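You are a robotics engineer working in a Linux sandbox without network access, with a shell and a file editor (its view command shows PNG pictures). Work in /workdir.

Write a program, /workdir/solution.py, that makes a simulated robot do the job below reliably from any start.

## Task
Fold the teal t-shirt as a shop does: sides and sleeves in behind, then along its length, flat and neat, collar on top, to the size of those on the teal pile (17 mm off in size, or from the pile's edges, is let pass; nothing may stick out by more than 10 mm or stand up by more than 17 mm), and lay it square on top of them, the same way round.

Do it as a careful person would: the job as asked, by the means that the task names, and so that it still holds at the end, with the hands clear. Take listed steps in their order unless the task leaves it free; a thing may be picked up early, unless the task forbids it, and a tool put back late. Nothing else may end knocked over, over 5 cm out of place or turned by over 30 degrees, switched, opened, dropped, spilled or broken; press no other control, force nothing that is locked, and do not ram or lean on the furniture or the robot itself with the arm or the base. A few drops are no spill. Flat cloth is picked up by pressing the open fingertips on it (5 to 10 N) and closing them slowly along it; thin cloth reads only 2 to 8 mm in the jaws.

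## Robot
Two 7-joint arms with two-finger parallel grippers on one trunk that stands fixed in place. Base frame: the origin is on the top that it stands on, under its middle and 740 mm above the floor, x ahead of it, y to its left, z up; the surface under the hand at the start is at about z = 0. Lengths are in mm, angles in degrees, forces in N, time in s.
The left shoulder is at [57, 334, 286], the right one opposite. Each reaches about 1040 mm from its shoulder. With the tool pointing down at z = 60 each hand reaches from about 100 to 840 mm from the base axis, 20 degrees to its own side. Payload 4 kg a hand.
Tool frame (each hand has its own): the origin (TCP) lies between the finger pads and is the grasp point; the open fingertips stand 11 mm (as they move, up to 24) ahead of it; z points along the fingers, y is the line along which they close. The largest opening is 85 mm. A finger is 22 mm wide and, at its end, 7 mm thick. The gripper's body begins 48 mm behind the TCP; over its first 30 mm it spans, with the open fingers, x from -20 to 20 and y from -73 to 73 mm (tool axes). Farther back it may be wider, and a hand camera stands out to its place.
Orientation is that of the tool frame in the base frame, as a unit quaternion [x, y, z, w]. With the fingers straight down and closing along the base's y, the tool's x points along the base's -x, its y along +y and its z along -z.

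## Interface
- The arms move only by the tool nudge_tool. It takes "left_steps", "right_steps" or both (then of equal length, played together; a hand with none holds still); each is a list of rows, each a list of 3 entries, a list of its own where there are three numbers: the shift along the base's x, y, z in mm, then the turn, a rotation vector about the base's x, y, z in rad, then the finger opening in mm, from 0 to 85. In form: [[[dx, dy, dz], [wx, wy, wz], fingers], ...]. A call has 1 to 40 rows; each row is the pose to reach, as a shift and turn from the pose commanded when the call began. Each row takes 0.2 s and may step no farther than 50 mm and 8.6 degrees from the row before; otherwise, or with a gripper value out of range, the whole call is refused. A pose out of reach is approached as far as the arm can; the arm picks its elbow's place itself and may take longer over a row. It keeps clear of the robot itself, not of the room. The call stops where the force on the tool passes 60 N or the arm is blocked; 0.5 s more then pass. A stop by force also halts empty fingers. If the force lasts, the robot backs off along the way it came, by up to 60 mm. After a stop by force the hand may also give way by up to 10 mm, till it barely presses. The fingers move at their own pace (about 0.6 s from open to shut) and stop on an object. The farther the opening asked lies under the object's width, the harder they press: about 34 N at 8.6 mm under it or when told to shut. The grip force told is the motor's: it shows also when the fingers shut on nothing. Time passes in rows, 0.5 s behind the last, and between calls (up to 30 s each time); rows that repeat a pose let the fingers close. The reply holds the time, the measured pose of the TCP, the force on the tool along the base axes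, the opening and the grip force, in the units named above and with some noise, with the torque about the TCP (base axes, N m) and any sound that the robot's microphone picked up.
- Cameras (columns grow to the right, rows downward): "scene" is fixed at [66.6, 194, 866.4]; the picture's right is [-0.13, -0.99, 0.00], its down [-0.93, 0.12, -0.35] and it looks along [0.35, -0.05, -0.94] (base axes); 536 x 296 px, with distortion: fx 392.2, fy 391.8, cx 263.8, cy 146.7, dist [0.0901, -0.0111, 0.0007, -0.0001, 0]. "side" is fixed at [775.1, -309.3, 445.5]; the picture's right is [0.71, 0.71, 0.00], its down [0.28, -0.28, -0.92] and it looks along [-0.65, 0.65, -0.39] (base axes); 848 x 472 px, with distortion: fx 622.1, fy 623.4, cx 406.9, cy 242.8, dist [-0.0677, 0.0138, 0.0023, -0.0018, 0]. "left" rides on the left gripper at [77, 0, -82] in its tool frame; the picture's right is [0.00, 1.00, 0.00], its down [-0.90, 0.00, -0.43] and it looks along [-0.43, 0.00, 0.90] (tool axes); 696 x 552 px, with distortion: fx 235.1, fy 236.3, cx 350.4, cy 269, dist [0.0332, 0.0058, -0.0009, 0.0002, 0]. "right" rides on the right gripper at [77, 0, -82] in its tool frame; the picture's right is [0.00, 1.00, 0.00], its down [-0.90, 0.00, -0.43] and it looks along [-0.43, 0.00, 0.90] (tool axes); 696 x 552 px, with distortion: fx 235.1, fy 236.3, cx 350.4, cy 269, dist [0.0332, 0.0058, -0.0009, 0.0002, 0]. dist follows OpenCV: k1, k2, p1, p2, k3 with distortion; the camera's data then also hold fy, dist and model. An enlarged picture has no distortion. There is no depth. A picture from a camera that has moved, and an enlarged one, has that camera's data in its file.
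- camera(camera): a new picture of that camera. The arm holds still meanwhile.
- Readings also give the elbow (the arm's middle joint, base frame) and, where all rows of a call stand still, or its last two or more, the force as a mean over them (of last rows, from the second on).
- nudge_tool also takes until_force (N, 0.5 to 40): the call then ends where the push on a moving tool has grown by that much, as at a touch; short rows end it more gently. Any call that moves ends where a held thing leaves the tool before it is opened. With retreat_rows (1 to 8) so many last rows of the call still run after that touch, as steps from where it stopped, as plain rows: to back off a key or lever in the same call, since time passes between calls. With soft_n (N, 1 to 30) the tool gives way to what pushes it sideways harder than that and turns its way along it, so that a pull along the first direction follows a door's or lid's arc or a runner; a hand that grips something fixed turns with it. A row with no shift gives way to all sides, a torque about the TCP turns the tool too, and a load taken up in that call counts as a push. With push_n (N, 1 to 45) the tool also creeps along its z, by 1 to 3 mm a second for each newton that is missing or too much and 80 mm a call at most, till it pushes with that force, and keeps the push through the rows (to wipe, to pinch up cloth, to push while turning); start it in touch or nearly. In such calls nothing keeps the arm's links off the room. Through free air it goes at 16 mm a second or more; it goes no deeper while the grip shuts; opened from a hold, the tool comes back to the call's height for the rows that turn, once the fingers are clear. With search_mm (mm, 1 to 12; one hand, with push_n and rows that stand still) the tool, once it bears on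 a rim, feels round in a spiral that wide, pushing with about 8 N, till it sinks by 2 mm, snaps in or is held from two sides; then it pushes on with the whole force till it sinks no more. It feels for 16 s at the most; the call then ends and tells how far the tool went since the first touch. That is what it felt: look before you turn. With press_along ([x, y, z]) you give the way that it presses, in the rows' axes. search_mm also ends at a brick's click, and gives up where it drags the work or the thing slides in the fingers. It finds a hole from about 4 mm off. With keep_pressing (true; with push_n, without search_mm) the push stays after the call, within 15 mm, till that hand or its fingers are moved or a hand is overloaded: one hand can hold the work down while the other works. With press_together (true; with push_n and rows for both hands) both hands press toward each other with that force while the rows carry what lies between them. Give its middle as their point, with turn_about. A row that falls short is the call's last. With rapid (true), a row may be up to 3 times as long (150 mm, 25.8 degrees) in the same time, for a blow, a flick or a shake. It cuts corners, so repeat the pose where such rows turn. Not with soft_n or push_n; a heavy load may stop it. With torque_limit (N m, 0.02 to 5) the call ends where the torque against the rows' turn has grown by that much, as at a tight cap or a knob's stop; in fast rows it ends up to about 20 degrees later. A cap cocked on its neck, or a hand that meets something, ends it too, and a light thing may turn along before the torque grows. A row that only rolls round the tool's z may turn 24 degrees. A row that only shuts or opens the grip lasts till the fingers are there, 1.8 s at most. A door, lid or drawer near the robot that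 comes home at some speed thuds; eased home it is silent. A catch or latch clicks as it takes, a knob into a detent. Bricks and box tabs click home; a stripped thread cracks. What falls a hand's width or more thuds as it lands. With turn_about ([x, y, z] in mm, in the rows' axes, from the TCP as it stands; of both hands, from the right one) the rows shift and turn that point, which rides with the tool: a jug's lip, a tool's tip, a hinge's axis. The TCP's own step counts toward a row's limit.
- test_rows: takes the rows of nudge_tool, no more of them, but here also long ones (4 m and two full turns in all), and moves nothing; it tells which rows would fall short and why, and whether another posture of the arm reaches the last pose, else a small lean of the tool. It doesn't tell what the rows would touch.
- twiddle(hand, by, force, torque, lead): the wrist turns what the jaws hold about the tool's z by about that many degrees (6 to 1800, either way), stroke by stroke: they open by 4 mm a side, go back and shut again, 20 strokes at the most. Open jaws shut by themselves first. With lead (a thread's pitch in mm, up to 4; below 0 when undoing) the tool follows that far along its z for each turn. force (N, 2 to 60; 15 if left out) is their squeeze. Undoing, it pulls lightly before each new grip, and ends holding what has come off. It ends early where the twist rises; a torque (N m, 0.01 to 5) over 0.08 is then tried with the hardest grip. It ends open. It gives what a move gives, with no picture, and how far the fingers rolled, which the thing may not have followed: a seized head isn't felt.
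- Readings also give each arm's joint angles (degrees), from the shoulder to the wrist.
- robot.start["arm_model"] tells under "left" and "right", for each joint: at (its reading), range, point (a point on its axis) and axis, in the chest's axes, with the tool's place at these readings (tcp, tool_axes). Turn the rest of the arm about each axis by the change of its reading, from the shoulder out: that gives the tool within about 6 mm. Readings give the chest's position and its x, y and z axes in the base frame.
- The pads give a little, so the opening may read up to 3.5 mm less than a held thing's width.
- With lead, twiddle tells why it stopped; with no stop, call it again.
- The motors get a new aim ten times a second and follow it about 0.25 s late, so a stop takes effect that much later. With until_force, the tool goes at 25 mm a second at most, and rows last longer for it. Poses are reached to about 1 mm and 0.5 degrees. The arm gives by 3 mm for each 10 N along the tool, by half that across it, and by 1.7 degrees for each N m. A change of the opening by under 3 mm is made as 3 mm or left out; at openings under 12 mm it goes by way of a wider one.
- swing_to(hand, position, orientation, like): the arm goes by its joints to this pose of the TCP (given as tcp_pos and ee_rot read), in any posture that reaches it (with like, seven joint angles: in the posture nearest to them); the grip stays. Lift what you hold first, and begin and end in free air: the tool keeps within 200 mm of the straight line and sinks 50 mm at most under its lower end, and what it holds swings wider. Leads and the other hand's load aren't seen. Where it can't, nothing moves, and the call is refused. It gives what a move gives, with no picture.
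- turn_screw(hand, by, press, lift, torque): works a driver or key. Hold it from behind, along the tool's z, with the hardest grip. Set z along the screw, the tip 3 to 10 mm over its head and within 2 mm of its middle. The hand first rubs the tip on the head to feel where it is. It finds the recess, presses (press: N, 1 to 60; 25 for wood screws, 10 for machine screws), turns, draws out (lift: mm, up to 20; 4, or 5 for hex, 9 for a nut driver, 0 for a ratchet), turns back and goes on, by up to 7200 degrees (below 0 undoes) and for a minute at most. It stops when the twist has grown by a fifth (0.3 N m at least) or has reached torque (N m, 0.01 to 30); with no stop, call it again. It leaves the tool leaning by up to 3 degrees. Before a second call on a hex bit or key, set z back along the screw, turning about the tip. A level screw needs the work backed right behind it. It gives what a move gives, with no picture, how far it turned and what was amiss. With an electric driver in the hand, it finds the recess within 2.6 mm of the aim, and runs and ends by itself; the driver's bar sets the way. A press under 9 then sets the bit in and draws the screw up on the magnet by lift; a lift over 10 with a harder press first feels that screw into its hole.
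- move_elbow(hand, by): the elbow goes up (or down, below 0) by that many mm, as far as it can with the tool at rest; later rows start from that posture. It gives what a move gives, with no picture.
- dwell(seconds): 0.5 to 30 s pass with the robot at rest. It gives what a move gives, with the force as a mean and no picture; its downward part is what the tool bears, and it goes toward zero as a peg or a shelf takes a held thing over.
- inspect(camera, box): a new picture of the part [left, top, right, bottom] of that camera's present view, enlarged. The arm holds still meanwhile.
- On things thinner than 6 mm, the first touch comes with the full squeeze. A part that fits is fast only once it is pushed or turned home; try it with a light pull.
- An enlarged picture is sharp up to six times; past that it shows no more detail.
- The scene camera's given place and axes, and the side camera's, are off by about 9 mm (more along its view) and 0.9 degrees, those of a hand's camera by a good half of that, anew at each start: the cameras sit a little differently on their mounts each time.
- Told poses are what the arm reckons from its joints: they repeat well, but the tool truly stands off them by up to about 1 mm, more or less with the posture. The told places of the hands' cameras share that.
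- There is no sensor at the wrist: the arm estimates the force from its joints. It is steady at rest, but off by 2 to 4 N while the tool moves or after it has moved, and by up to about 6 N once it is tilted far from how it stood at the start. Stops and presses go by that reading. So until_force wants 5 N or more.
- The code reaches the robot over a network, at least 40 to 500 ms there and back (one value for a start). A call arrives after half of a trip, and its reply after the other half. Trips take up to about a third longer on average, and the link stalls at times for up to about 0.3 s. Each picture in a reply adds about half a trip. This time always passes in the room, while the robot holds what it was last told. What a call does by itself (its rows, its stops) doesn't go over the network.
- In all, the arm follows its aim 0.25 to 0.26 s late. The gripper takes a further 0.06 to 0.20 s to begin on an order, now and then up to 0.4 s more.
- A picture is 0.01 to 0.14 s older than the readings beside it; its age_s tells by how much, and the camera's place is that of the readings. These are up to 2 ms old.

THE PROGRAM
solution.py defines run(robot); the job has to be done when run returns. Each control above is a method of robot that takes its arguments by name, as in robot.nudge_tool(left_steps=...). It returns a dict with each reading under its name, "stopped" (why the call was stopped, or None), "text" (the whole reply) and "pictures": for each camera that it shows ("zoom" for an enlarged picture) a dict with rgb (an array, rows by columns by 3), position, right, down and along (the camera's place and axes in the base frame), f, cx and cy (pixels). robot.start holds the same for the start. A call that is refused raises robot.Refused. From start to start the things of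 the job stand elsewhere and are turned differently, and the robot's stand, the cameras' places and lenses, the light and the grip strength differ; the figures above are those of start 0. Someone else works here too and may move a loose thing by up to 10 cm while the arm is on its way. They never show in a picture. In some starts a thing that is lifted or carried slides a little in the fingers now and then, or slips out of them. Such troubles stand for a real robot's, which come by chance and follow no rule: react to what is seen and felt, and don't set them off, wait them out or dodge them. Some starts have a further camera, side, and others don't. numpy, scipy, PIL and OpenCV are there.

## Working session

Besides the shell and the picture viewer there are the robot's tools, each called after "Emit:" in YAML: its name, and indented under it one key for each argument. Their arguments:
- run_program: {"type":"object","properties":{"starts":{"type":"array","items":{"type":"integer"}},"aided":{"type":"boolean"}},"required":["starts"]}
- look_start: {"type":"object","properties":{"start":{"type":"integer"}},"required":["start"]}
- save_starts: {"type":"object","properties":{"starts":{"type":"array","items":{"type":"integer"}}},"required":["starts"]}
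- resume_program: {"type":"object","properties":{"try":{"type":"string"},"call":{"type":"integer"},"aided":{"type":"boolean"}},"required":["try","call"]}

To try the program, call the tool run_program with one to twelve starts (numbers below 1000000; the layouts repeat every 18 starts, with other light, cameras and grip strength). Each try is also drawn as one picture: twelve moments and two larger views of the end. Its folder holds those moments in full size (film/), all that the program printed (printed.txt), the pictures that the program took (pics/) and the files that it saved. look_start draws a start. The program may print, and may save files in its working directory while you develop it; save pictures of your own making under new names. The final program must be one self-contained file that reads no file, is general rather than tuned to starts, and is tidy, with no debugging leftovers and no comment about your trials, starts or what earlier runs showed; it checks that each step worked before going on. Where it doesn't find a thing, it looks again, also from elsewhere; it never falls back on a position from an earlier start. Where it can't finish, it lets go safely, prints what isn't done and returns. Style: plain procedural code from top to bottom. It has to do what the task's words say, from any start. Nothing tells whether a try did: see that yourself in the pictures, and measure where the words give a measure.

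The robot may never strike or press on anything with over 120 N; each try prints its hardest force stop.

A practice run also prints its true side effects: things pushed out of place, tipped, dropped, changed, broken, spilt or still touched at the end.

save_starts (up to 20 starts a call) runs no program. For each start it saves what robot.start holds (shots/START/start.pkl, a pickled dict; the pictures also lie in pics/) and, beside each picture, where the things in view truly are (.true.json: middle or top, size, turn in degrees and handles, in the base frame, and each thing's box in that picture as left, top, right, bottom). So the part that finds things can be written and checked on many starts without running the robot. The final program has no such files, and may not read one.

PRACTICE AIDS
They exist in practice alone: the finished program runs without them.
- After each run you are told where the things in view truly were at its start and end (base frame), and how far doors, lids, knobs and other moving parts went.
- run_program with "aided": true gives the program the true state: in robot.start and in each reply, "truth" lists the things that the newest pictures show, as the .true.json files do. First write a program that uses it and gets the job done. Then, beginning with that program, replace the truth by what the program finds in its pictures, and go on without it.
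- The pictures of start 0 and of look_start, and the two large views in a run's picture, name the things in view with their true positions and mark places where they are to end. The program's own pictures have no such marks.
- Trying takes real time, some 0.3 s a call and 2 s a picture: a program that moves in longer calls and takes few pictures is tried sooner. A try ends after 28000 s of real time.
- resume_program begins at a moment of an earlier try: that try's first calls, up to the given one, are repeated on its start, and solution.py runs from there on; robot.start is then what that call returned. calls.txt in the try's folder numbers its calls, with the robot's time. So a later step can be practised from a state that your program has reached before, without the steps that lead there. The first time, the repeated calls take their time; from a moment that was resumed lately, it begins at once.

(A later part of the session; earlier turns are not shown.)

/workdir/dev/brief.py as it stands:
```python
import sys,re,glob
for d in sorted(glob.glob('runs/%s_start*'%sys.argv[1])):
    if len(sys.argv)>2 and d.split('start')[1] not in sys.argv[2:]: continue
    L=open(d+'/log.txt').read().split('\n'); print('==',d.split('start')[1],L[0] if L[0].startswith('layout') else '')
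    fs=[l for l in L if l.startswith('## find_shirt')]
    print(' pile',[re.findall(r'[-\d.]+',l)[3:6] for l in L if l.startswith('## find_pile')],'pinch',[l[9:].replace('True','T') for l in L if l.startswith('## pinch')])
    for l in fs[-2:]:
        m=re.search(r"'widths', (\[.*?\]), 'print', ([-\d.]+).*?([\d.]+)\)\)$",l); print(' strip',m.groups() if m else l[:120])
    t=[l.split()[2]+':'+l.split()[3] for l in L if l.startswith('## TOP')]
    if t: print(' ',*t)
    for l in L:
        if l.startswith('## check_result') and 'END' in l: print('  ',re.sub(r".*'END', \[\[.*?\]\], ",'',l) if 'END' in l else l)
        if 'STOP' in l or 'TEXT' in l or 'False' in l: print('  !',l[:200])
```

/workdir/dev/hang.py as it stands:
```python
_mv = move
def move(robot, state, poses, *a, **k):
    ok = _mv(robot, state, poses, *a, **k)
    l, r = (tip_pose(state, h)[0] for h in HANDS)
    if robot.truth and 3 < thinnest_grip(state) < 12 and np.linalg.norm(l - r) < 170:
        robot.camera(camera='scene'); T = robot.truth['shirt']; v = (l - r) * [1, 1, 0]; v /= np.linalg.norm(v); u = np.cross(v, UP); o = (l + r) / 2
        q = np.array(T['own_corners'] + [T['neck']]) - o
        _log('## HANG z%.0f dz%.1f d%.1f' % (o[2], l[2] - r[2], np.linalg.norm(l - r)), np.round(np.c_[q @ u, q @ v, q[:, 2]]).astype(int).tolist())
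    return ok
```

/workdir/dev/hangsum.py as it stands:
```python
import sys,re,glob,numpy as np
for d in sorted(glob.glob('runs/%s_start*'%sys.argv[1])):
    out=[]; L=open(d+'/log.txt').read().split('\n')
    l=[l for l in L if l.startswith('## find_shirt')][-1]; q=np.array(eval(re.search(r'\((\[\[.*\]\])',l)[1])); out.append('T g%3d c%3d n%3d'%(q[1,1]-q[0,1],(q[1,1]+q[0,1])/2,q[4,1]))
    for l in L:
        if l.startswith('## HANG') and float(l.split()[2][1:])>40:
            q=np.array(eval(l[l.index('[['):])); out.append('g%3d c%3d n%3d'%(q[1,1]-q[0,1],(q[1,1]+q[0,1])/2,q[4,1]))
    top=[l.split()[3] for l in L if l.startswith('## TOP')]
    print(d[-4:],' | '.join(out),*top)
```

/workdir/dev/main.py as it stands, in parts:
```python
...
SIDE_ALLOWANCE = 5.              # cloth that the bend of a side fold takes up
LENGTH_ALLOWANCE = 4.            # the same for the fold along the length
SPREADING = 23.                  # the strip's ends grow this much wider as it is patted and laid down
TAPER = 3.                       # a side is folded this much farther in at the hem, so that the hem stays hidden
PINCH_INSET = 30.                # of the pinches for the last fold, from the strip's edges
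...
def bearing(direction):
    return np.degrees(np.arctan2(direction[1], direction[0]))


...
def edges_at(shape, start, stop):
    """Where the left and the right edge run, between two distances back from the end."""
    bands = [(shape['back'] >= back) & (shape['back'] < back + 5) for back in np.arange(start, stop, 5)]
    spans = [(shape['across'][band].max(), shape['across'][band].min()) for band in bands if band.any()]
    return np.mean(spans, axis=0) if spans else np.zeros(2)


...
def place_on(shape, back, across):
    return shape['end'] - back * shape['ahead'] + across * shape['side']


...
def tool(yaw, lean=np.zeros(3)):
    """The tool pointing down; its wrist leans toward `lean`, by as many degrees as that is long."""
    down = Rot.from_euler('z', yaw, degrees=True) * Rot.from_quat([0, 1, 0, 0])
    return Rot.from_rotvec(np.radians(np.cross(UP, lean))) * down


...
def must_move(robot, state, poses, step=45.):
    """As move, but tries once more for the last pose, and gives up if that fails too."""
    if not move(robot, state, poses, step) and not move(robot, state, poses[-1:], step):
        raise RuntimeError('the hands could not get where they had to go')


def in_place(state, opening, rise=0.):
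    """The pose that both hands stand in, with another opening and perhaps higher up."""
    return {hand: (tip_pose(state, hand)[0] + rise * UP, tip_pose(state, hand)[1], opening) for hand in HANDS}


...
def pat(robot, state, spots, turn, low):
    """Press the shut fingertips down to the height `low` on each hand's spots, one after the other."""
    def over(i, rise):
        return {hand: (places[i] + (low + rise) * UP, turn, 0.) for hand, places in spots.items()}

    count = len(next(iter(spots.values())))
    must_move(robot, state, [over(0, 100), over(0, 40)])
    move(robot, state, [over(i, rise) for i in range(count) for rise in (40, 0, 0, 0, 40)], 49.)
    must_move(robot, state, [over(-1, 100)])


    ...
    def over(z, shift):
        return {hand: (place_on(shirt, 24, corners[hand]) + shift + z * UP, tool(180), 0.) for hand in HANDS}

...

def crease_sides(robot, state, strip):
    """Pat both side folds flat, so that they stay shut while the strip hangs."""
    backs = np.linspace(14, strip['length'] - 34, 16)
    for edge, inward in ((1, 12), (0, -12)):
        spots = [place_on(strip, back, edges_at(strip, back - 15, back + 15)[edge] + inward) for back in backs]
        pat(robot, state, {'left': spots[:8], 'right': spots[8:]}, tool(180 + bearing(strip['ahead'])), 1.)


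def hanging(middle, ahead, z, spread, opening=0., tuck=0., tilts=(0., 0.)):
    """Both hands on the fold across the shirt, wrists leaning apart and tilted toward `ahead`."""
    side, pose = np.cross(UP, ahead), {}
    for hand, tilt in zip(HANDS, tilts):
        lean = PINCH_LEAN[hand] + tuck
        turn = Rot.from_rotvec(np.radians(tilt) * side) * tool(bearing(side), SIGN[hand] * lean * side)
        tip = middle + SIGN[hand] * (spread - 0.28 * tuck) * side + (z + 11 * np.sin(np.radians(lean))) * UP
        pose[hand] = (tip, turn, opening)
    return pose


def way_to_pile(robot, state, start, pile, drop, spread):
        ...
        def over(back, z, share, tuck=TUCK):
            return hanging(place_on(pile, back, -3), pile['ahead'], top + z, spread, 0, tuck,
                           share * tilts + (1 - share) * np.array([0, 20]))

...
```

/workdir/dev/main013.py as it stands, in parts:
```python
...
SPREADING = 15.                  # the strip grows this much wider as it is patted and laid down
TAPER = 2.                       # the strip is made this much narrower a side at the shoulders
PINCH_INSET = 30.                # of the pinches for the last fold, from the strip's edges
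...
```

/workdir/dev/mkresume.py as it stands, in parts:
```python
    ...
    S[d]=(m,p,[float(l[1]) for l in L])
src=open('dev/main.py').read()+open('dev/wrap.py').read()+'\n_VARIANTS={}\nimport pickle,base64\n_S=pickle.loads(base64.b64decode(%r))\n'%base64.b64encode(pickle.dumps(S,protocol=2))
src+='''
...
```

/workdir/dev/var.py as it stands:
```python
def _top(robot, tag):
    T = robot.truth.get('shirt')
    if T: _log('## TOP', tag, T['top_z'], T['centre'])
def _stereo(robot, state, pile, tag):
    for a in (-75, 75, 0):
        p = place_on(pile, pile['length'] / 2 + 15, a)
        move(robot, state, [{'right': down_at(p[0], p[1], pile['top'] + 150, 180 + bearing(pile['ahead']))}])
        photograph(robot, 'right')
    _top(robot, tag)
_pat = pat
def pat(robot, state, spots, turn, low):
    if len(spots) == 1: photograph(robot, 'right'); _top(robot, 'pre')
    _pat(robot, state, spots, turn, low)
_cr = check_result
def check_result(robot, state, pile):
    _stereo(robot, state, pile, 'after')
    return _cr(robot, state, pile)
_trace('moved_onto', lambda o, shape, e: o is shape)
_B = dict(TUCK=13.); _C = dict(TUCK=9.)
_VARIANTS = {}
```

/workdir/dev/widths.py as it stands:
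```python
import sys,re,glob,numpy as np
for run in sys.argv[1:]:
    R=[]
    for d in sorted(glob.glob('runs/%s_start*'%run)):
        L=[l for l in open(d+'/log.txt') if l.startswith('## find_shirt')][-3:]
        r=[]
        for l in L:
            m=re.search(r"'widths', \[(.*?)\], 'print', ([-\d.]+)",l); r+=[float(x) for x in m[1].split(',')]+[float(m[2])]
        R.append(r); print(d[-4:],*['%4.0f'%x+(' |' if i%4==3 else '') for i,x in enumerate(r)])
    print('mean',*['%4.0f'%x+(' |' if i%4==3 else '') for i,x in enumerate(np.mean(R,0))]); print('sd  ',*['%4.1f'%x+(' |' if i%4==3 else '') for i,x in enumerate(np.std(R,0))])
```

View /tmp/b.png

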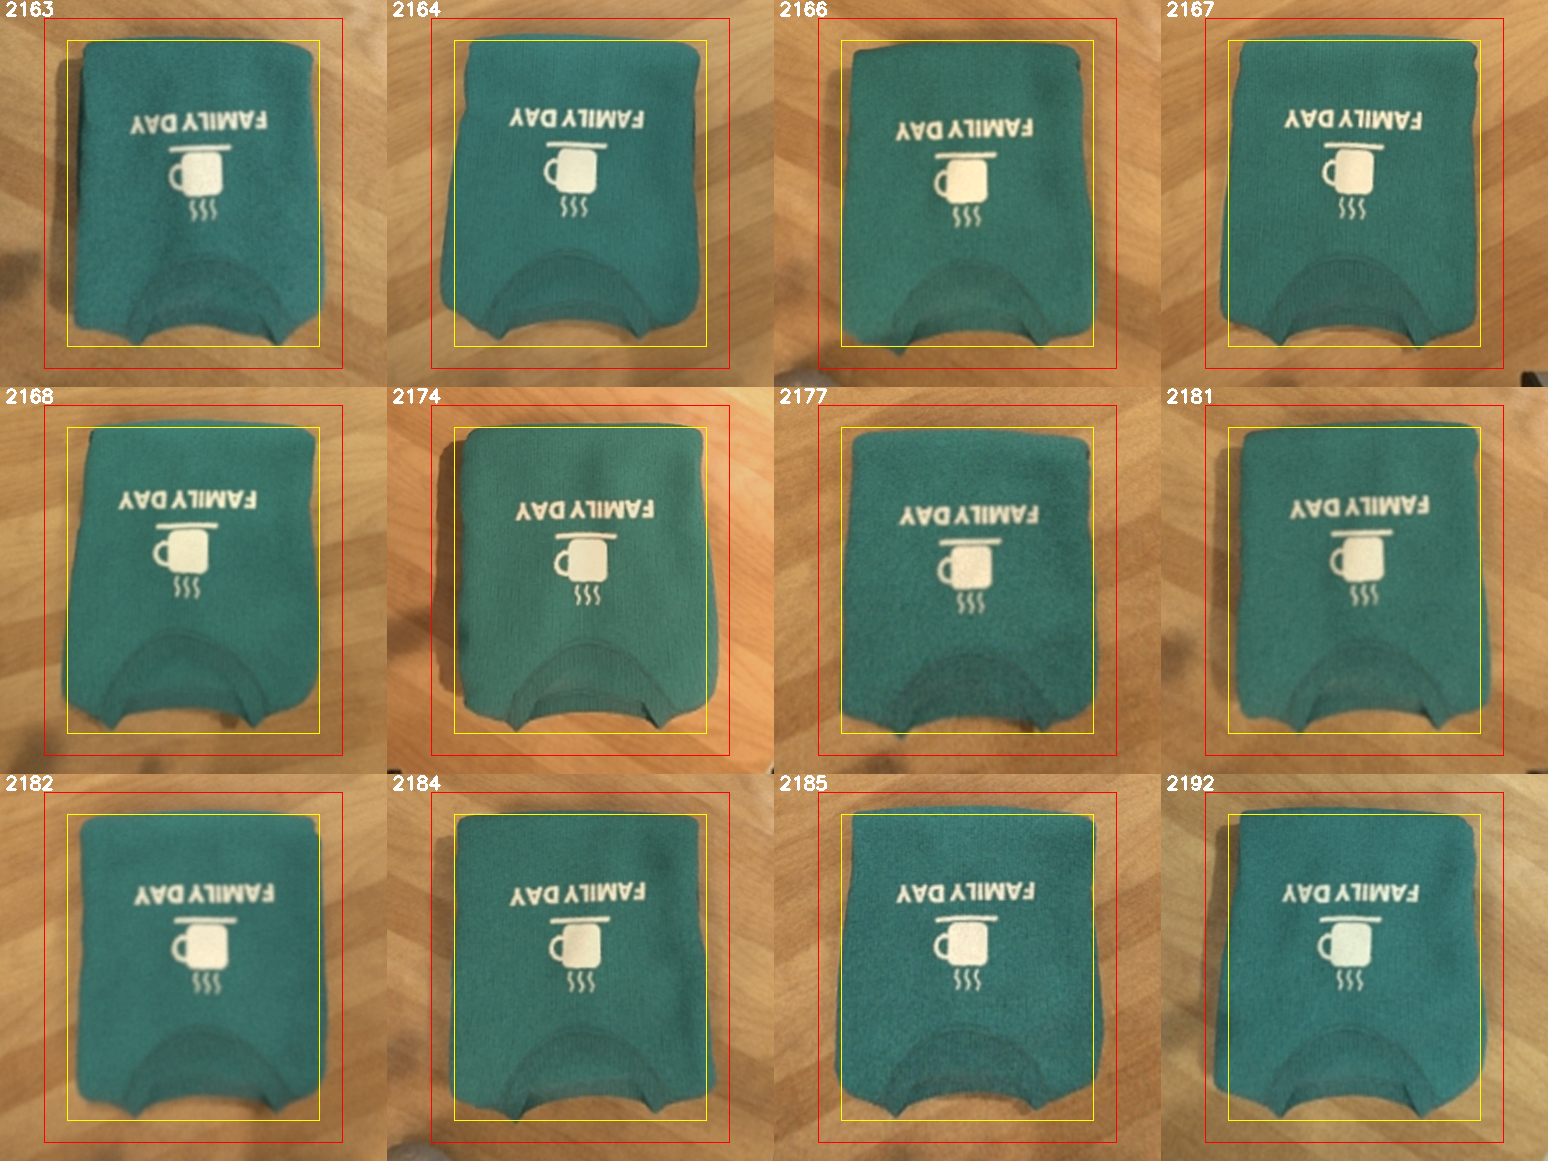

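```bash
cd /workdir && sed -i "s/if 'STOP' in l or 'TEXT' in l or 'False' in l/if 'STOP' in l or ('TEXT' in l and 'TEXT [\\\\'stops so far' not in l) or 'False' in l/" dev/brief.py && tail -1 dev/brief.py && python - <<'E'
s=open('dev/main.py').read()
a=s.index('def crease_sides'); b=s.index('def hanging')
s=s[:a]+'''def crease_sides(robot, state, strip):
    """Pat both side folds flat, first beside the edge and then on it, so that they stay shut as the strip hangs."""
    turn = tool(180 + bearing(strip['ahead']))
    for first, inset in ((14, 13), (8, 4)):
        backs = np.linspace(first, strip['length'] - 34, 18)
        for edge, inward in ((1, inset), (0, -inset)):
            spots = [place_on(strip, back, edges_at(strip, back - 15, back + 15)[edge] + inward) for back in backs]
            pat(robot, state, {'left': spots[:9], 'right': spots[9:]}, turn, 1.5)


'''+s[b:]
s=s.replace("""    move(robot, state, [over(i, rise) for i in range(count) for rise in (40, 0, 0, 0, 40)], 49.)
""","""    for i in range(0, count, 3):
        poses = [over(spot, rise) for spot in range(i, min(i + 3, count)) for rise in (40, 12, 5, 0, 0, 0, 40)]
        if not move(robot, state, poses, 49.):
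            must_move(robot, state, [{hand: in_place(state, 0, 40)[hand] for hand in spots}])
""")
s=s.replace("SPREADING = 23. ","SPREADING = 25. ").replace("TAPER = 3. ","TAPER = 2. ").replace("LENGTH_ALLOWANCE = 4. ","LENGTH_ALLOWANCE = 2. ")
s=s.replace("place_on(pile, back, -3)","place_on(pile, back + 1, -2)")
open('dev/main.py','w').write(s)
E
cat dev/main.py dev/wrap.py dev/var.py dev/hang.py > solution.py; python -c "import solution"; grep -n "def pat" -A14 dev/main.py
```

```text
        if 'STOP' in l or ('TEXT' in l and 'TEXT [\'stops so far' not in l) or 'False' in l: print('  !',l[:200])
415:def pat(robot, state, spots, turn, low):
416-    """Press the shut fingertips down to the height `low` on each hand's spots, one after the other."""
417-    def over(i, rise):
418-        return {hand: (places[i] + (low + rise) * UP, turn, 0.) for hand, places in spots.items()}
419-
420-    count = len(next(iter(spots.values())))
421-    must_move(robot, state, [over(0, 100), over(0, 40)])
422-    for i in range(0, count, 3):
423-        poses = [over(spot, rise) for spot in range(i, min(i + 3, count)) for rise in (40, 12, 5, 0, 0, 0, 40)]
424-        if not move(robot, state, poses, 49.):
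425-            must_move(robot, state, [{hand: in_place(state, 0, 40)[hand] for hand in spots}])
426-    must_move(robot, state, [over(-1, 100)])
427-
428-
429-def draw_forward(robot, state, shirt):
```

Emit:
run_program:
  starts: [2520,2521,2522,2523,2524,2526,2527,2529,2530,2534,2535,2537]
  aided: true

```text
start 2520: the program ran to its end; ended at 259 s after 107 calls; force stops 0; side effects: none; picture: runs/021_start2520/film.png
truly, at the start (base frame, mm): teal t-shirt middle [371.0, 119.0, 2.0], its own corners (two of the hem, then the upper outer ends) [[597.0, -55.0, 2.0], [608.0, 278.0, 2.0], [264.0, 375.0, 3.0], [248.0, -129.0, 3.0]], the middle of its top edge [168.0, 126.0, 2.0], 100% lying open; folded teal t-shirt middle [419.0, -300.0, 31.0], turned 110.0 degrees; folded teal t-shirt middle [406.0, -299.0, 10.0], turned 107.0 degrees
truly, at the end (base frame, mm): teal t-shirt middle [434.0, -302.0, 52.0], its own corners (two of the hem, then the upper outer ends) [[345.0, -331.0, 54.0], [316.0, -297.0, 47.0], [429.0, -372.0, 55.0], [383.0, -300.0, 48.0]], the middle of its top edge [333.0, -348.0, 48.0], 29% lying open; folded teal t-shirt middle [419.0, -300.0, 31.0], turned 110.0 degrees; folded teal t-shirt middle [406.0, -299.0, 10.0], turned 107.0 degrees
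The shirt is folded and lies square on the pile.

start 2521: the program ran to its end; ended at 279 s after 113 calls; force stops 0; side effects: none; picture: runs/021_start2521/film.png
truly, at the start (base frame, mm): teal t-shirt middle [301.0, 131.0, 2.0], its own corners (two of the hem, then the upper outer ends) [[541.0, -24.0, 2.0], [524.0, 308.0, 2.0], [174.0, 377.0, 3.0], [199.0, -127.0, 3.0]], the middle of its top edge [98.0, 120.0, 2.0], 100% lying open; folded teal t-shirt middle [351.0, -311.0, 31.0], turned 80.0 degrees; folded teal t-shirt middle [343.0, -297.0, 10.0], turned 77.0 degrees
truly, at the end (base frame, mm): teal t-shirt middle [363.0, -314.0, 53.0], its own corners (two of the hem, then the upper outer ends) [[259.0, -324.0, 47.0], [271.0, -281.0, 53.0], [304.0, -348.0, 60.0], [315.0, -298.0, 47.0]], the middle of its top edge [256.0, -295.0, 45.0], 28% lying open; folded teal t-shirt middle [351.0, -311.0, 31.0], turned 80.0 degrees; folded teal t-shirt middle [343.0, -297.0, 10.0], turned 77.0 degrees
The shirt is folded and lies square on the pile.

start 2522: the program ran to its end; ended at 278 s after 113 calls; force stops 0; side effects: none; picture: runs/021_start2522/film.png
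truly, at the start (base frame, mm): teal t-shirt middle [339.0, 79.0, 2.0], its own corners (two of the hem, then the upper outer ends) [[542.0, -121.0, 2.0], [593.0, 208.0, 2.0], [265.0, 346.0, 3.0], [187.0, -153.0, 3.0]], the middle of its top edge [139.0, 110.0, 2.0], 100% lying open; folded teal t-shirt middle [335.0, -401.0, 31.0], turned 86.0 degrees; folded teal t-shirt middle [326.0, -388.0, 10.0], turned 83.0 degrees
truly, at the end (base frame, mm): teal t-shirt middle [346.0, -403.0, 54.0], its own corners (two of the hem, then the upper outer ends) [[239.0, -430.0, 46.0], [260.0, -381.0, 55.0], [281.0, -450.0, 58.0], [296.0, -389.0, 57.0]], the middle of its top edge [235.0, -397.0, 43.0], 28% lying open; folded teal t-shirt middle [335.0, -401.0, 31.0], turned 86.0 degrees; folded teal t-shirt middle [326.0, -388.0, 10.0], turned 83.0 degrees
The shirt is folded and lies square on the pile.

start 2523: the program ran to its end; ended at 265 s after 107 calls; force stops 0; side effects: none; picture: runs/021_start2523/film.png
truly, at the start (base frame, mm): teal t-shirt middle [387.0, 34.0, 2.0], its own corners (two of the hem, then the upper outer ends) [[614.0, -139.0, 2.0], [623.0, 194.0, 2.0], [279.0, 289.0, 3.0], [266.0, -215.0, 3.0]], the middle of its top edge [184.0, 39.0, 2.0], 100% lying open; folded teal t-shirt middle [342.0, -345.0, 31.0], turned 117.0 degrees; folded teal t-shirt middle [330.0, -340.0, 10.0], turned 115.0 degrees
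truly, at the end (base frame, mm): teal t-shirt middle [356.0, -342.0, 53.0], its own corners (two of the hem, then the upper outer ends) [[280.0, -396.0, 53.0], [243.0, -353.0, 48.0], [350.0, -421.0, 58.0], [294.0, -334.0, 47.0]], the middle of its top edge [257.0, -398.0, 43.0], 28% lying open; folded teal t-shirt middle [342.0, -345.0, 31.0], turned 117.0 degrees; folded teal t-shirt middle [330.0, -340.0, 10.0], turned 115.0 degrees
The shirt is folded and lies square on the pile.

start 2524: the program ran to its end; ended at 272 s after 113 calls; force stops 0; side effects: none; picture: runs/021_start2524/film.png
truly, at the start (base frame, mm): teal t-shirt middle [322.0, 59.0, 2.0], its own corners (two of the hem, then the upper outer ends) [[537.0, -128.0, 2.0], [568.0, 203.0, 2.0], [232.0, 321.0, 3.0], [184.0, -181.0, 3.0]], the middle of its top edge [120.0, 79.0, 2.0], 100% lying open; folded teal t-shirt middle [312.0, -357.0, 31.0], turned 65.0 degrees; folded teal t-shirt middle [308.0, -351.0, 10.0], turned 62.0 degrees
truly, at the end (base frame, mm): teal t-shirt middle [318.0, -366.0, 53.0], its own corners (two of the hem, then the upper outer ends) [[236.0, -331.0, 58.0], [244.0, -292.0, 49.0], [257.0, -397.0, 55.0], [275.0, -330.0, 47.0]], the middle of its top edge [218.0, -320.0, 45.0], 28% lying open; folded teal t-shirt middle [312.0, -357.0, 31.0], turned 65.0 degrees; folded teal t-shirt middle [308.0, -351.0, 10.0], turned 62.0 degrees
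The shirt is folded and lies square on the pile.

start 2526: the program ran to its end; ended at 285 s after 116 calls; force stops 0; side effects: none; picture: runs/021_start2526/film.png
truly, at the start (base frame, mm): teal t-shirt middle [320.0, 54.0, 2.0], its own corners (two of the hem, then the upper outer ends) [[568.0, -87.0, 2.0], [533.0, 244.0, 2.0], [179.0, 293.0, 3.0], [235.0, -208.0, 2.0]], the middle of its top edge [118.0, 33.0, 2.0], 100% lying open; folded teal t-shirt middle [312.0, -365.0, 31.0], turned 117.0 degrees; folded teal t-shirt middle [300.0, -360.0, 10.0], turned 114.0 degrees
truly, at the end (base frame, mm): teal t-shirt middle [320.0, -358.0, 53.0], its own corners (two of the hem, then the upper outer ends) [[237.0, -415.0, 50.0], [217.0, -370.0, 51.0], [289.0, -428.0, 56.0], [275.0, -377.0, 48.0]], the middle of its top edge [223.0, -412.0, 45.0], 27% lying open; folded teal t-shirt middle [312.0, -365.0, 31.0], turned 117.0 degrees; folded teal t-shirt middle [300.0, -360.0, 10.0], turned 114.0 degrees
The shirt is folded and lies square on the pile.

start 2527: the program ran to its end; ended at 269 s after 107 calls; force stops 0; side effects: none; picture: runs/021_start2527/film.png
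truly, at the start (base frame, mm): teal t-shirt middle [352.0, 103.0, 2.0], its own corners (two of the hem, then the upper outer ends) [[584.0, -63.0, 2.0], [583.0, 270.0, 2.0], [236.0, 354.0, 3.0], [238.0, -150.0, 3.0]], the middle of its top edge [149.0, 102.0, 2.0], 100% lying open; folded teal t-shirt middle [321.0, -362.0, 31.0], turned 61.0 degrees; folded teal t-shirt middle [318.0, -355.0, 10.0], turned 58.0 degrees
truly, at the end (base frame, mm): teal t-shirt middle [330.0, -372.0, 53.0], its own corners (two of the hem, then the upper outer ends) [[226.0, -349.0, 48.0], [267.0, -277.0, 43.0], [272.0, -414.0, 58.0], [284.0, -342.0, 47.0]], the middle of its top edge [228.0, -320.0, 43.0], 28% lying open; folded teal t-shirt middle [321.0, -362.0, 31.0], turned 61.0 degrees; folded teal t-shirt middle [318.0, -355.0, 10.0], turned 58.0 degrees
The shirt is folded and lies square on the pile.

start 2529: the program ran to its end; ended at 288 s after 113 calls; force stops 0; side effects: none; picture: runs/021_start2529/film.png
truly, at the start (base frame, mm): teal t-shirt middle [299.0, 94.0, 2.0], its own corners (two of the hem, then the upper outer ends) [[538.0, -62.0, 2.0], [522.0, 271.0, 2.0], [173.0, 340.0, 3.0], [196.0, -164.0, 3.0]], the middle of its top edge [96.0, 84.0, 2.0], 100% lying open; folded teal t-shirt middle [338.0, -391.0, 31.0], turned 95.0 degrees
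truly, at the end (base frame, mm): teal t-shirt middle [348.0, -391.0, 53.0], its own corners (two of the hem, then the upper outer ends) [[254.0, -439.0, 48.0], [251.0, -378.0, 49.0], [286.0, -446.0, 63.0], [306.0, -398.0, 47.0]], the middle of its top edge [239.0, -397.0, 44.0], 27% lying open; folded teal t-shirt middle [338.0, -391.0, 31.0], turned 95.0 degrees; folded teal t-shirt middle [325.0, -388.0, 10.0], turned 93.0 degrees
The shirt is folded and lies square on the pile.

start 2530: the program ran to its end; ended at 285 s after 113 calls; force stops 0; side effects: none; picture: runs/021_start2530/film.png
truly, at the start (base frame, mm): teal t-shirt middle [301.0, 79.0, 2.0], its own corners (two of the hem, then the upper outer ends) [[515.0, -109.0, 2.0], [547.0, 223.0, 2.0], [211.0, 342.0, 3.0], [162.0, -161.0, 3.0]], the middle of its top edge [99.0, 99.0, 2.0], 100% lying open; folded teal t-shirt middle [317.0, -398.0, 31.0], turned 102.0 degrees; folded teal t-shirt middle [303.0, -398.0, 10.0], turned 99.0 degrees
truly, at the end (base frame, mm): teal t-shirt middle [330.0, -398.0, 53.0], its own corners (two of the hem, then the upper outer ends) [[245.0, -449.0, 51.0], [235.0, -405.0, 50.0], [290.0, -470.0, 55.0], [273.0, -397.0, 56.0]], the middle of its top edge [219.0, -413.0, 43.0], 27% lying open; folded teal t-shirt middle [317.0, -398.0, 31.0], turned 102.0 degrees; folded teal t-shirt middle [303.0, -398.0, 10.0], turned 99.0 degrees
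The shirt is folded and lies square on the pile.

start 2534: the program ran to its end; ended at 282 s after 113 calls; force stops 0; side effects: none; picture: runs/021_start2534/film.png
truly, at the start (base frame, mm): teal t-shirt middle [344.0, 73.0, 2.0], its own corners (two of the hem, then the upper outer ends) [[584.0, -81.0, 2.0], [566.0, 251.0, 2.0], [216.0, 318.0, 3.0], [243.0, -185.0, 3.0]], the middle of its top edge [141.0, 62.0, 2.0], 100% lying open; folded teal t-shirt middle [378.0, -401.0, 31.0], turned 122.0 degrees; folded teal t-shirt middle [366.0, -397.0, 10.0], turned 119.0 degrees
truly, at the end (base frame, mm): teal t-shirt middle [384.0, -397.0, 53.0], its own corners (two of the hem, then the upper outer ends) [[311.0, -458.0, 49.0], [290.0, -422.0, 51.0], [364.0, -471.0, 55.0], [331.0, -418.0, 47.0]], the middle of its top edge [287.0, -450.0, 43.0], 29% lying open; folded teal t-shirt middle [378.0, -401.0, 31.0], turned 122.0 degrees; folded teal t-shirt middle [366.0, -397.0, 10.0], turned 119.0 degrees
Not done as asked: the shirt lies on the pile, but its width is +23 mm off the pile's

start 2535: the program ran to its end; ended at 262 s after 107 calls; force stops 0; side effects: none; picture: runs/021_start2535/film.png
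truly, at the start (base frame, mm): teal t-shirt middle [386.0, 96.0, 2.0], its own corners (two of the hem, then the upper outer ends) [[623.0, -63.0, 2.0], [612.0, 269.0, 2.0], [263.0, 344.0, 3.0], [279.0, -160.0, 3.0]], the middle of its top edge [183.0, 89.0, 2.0], 100% lying open; folded teal t-shirt middle [390.0, -340.0, 31.0], turned 104.0 degrees; folded teal t-shirt middle [377.0, -341.0, 10.0], turned 101.0 degrees
truly, at the end (base frame, mm): teal t-shirt middle [402.0, -338.0, 53.0], its own corners (two of the hem, then the upper outer ends) [[309.0, -393.0, 49.0], [307.0, -354.0, 53.0], [361.0, -403.0, 57.0], [354.0, -354.0, 47.0]], the middle of its top edge [292.0, -356.0, 53.0], 28% lying open; folded teal t-shirt middle [390.0, -340.0, 31.0], turned 104.0 degrees; folded teal t-shirt middle [377.0, -341.0, 10.0], turned 101.0 degrees
The shirt is folded and lies square on the pile.

start 2537: the program ran to its end; ended at 299 s after 113 calls; force stops 0; side effects: none; picture: runs/021_start2537/film.png
truly, at the start (base frame, mm): teal t-shirt middle [322.0, 71.0, 2.0], its own corners (two of the hem, then the upper outer ends) [[509.0, -144.0, 2.0], [586.0, 180.0, 2.0], [269.0, 343.0, 3.0], [152.0, -147.0, 3.0]], the middle of its top edge [125.0, 118.0, 2.0], 100% lying open; folded teal t-shirt middle [326.0, -382.0, 31.0], turned 65.0 degrees; folded teal t-shirt middle [322.0, -376.0, 10.0], turned 63.0 degrees
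truly, at the end (base frame, mm): teal t-shirt middle [335.0, -393.0, 53.0], its own corners (two of the hem, then the upper outer ends) [[233.0, -371.0, 48.0], [257.0, -336.0, 55.0], [269.0, -430.0, 55.0], [294.0, -361.0, 58.0]], the middle of its top edge [235.0, -351.0, 48.0], 28% lying open; folded teal t-shirt middle [326.0, -382.0, 31.0], turned 65.0 degrees; folded teal t-shirt middle [322.0, -376.0, 10.0], turned 63.0 degrees
The shirt is folded and lies square on the pile.
```

```bash
cd /workdir; python dev/final_view.py /tmp/b.png 021; python dev/extent.py 021; python dev/widths.py 021 | tail -2; python dev/brief.py 021 | grep '!' | head -8; python dev/hangsum.py 021
```

```text
  2520   119  -116   -99    90  -106   235   196   184   189   188    -3    -6
  2521   120  -113   -98    98   -98   233   196   180   189   194     0     1
  2522   123  -117  -100    97   -98   240   195   178   187   195    -1    -0
  2523   124  -119  -101    94  -102   243   195   174   183   195     1    -4
  2524   117  -117  -104    93  -100   235   193   175   184   193    -3    -4
  2526   116  -121  -104   104   -88   237   192   171   179   190     2     8
  2527   120  -119  -103    90  -101   239   191   178   183   186    -1    -7
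  2529   117  -120  -102   103   -98   237   201   178   186   201    -0     3
  2530   121  -116   -98    93   -99   237   192   175   183   190    -2    -3
  2534   116  -119  -103   103  -106   235   209   178   190   209    -1    -2
  2535   122  -113  -104    97   -96   235   193   180   189   192    -1     1
  2537   119  -116  -100    87  -106   235   193   179   188   188    -4    -8
        fold  tips  neck  left right     L     W    wF    wM    wS    cF    cS
   021   119  -117  -101    96  -100   237   195   178   186   193    -1    -2
    sd   2.5   2.3   2.2   5.4   4.9   2.8   4.8   3.3   3.4   6.0   1.7   4.4
mean  244  250  275  -39 |  173  173  174    2 |  181  177  180    2 |
sd    4.2  3.0  2.8  2.5 |  4.5  3.6  3.3  4.5 |  5.0  3.2  3.7  4.9 |
2520 T g 45 c -1 n  5 | g 14 c  3 n-12 | g 35 c  6 n -8 | g 44 c  4 n -8 | g 43 c 17 n-11 78.0 70.0
2521 T g 54 c -6 n -4 | g 47 c -6 n -5 | g 49 c -1 n -3 | g 38 c -7 n -4 | g 45 c -3 n  3 77.0 72.0
2522 T g 43 c-15 n -2 | g 32 c -9 n -3 | g 40 c -3 n -2 | g 43 c -2 n  0 | g 48 c-10 n -6 75.0 72.0
2523 T g 39 c -1 n  1 | g 41 c  7 n  1 | g 45 c 11 n -3 | g 48 c 14 n -1 | g 57 c 15 n -2 80.0 69.0
2524 T g 56 c  3 n -6 | g 28 c  2 n  0 | g 42 c  4 n -7 | g 40 c  4 n -9 | g 38 c 11 n -7 73.0 69.0
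2526 T g 30 c  5 n  0 | g 29 c  1 n  0 | g 41 c  4 n  2 | g 41 c 10 n  3 | g 49 c 14 n  1 75.0 70.0
2527 T g 59 c  0 n  0 | g 49 c  0 n -4 | g 60 c -9 n -5 | g 74 c -2 n -1 | g 83 c  9 n -6 74.0 69.0
2529 T g 55 c-10 n  7 | g 29 c -6 n  9 | g 40 c -9 n  6 | g 41 c -7 n  6 | g 61 c -7 n  5 74.0 70.0
2530 T g 52 c-11 n  8 | g 35 c-10 n  6 | g 39 c -8 n  2 | g 44 c-10 n  2 | g 43 c-10 n  7 78.0 70.0
2534 T g 47 c  0 n  6 | g 28 c 11 n -4 | g 43 c  2 n -7 | g 40 c  0 n -6 | g 38 c 10 n  8 76.0 68.0
2535 T g 40 c-11 n  5 | g 26 c-13 n -1 | g 35 c-14 n  3 | g 36 c-12 n  1 | g 37 c-10 n  9 73.0 69.0
2537 T g 54 c-12 n -1 | g 39 c -4 n-14 | g 47 c -2 n-12 | g 39 c -7 n-18 | g 38 c -7 n -9 76.0 71.0
```

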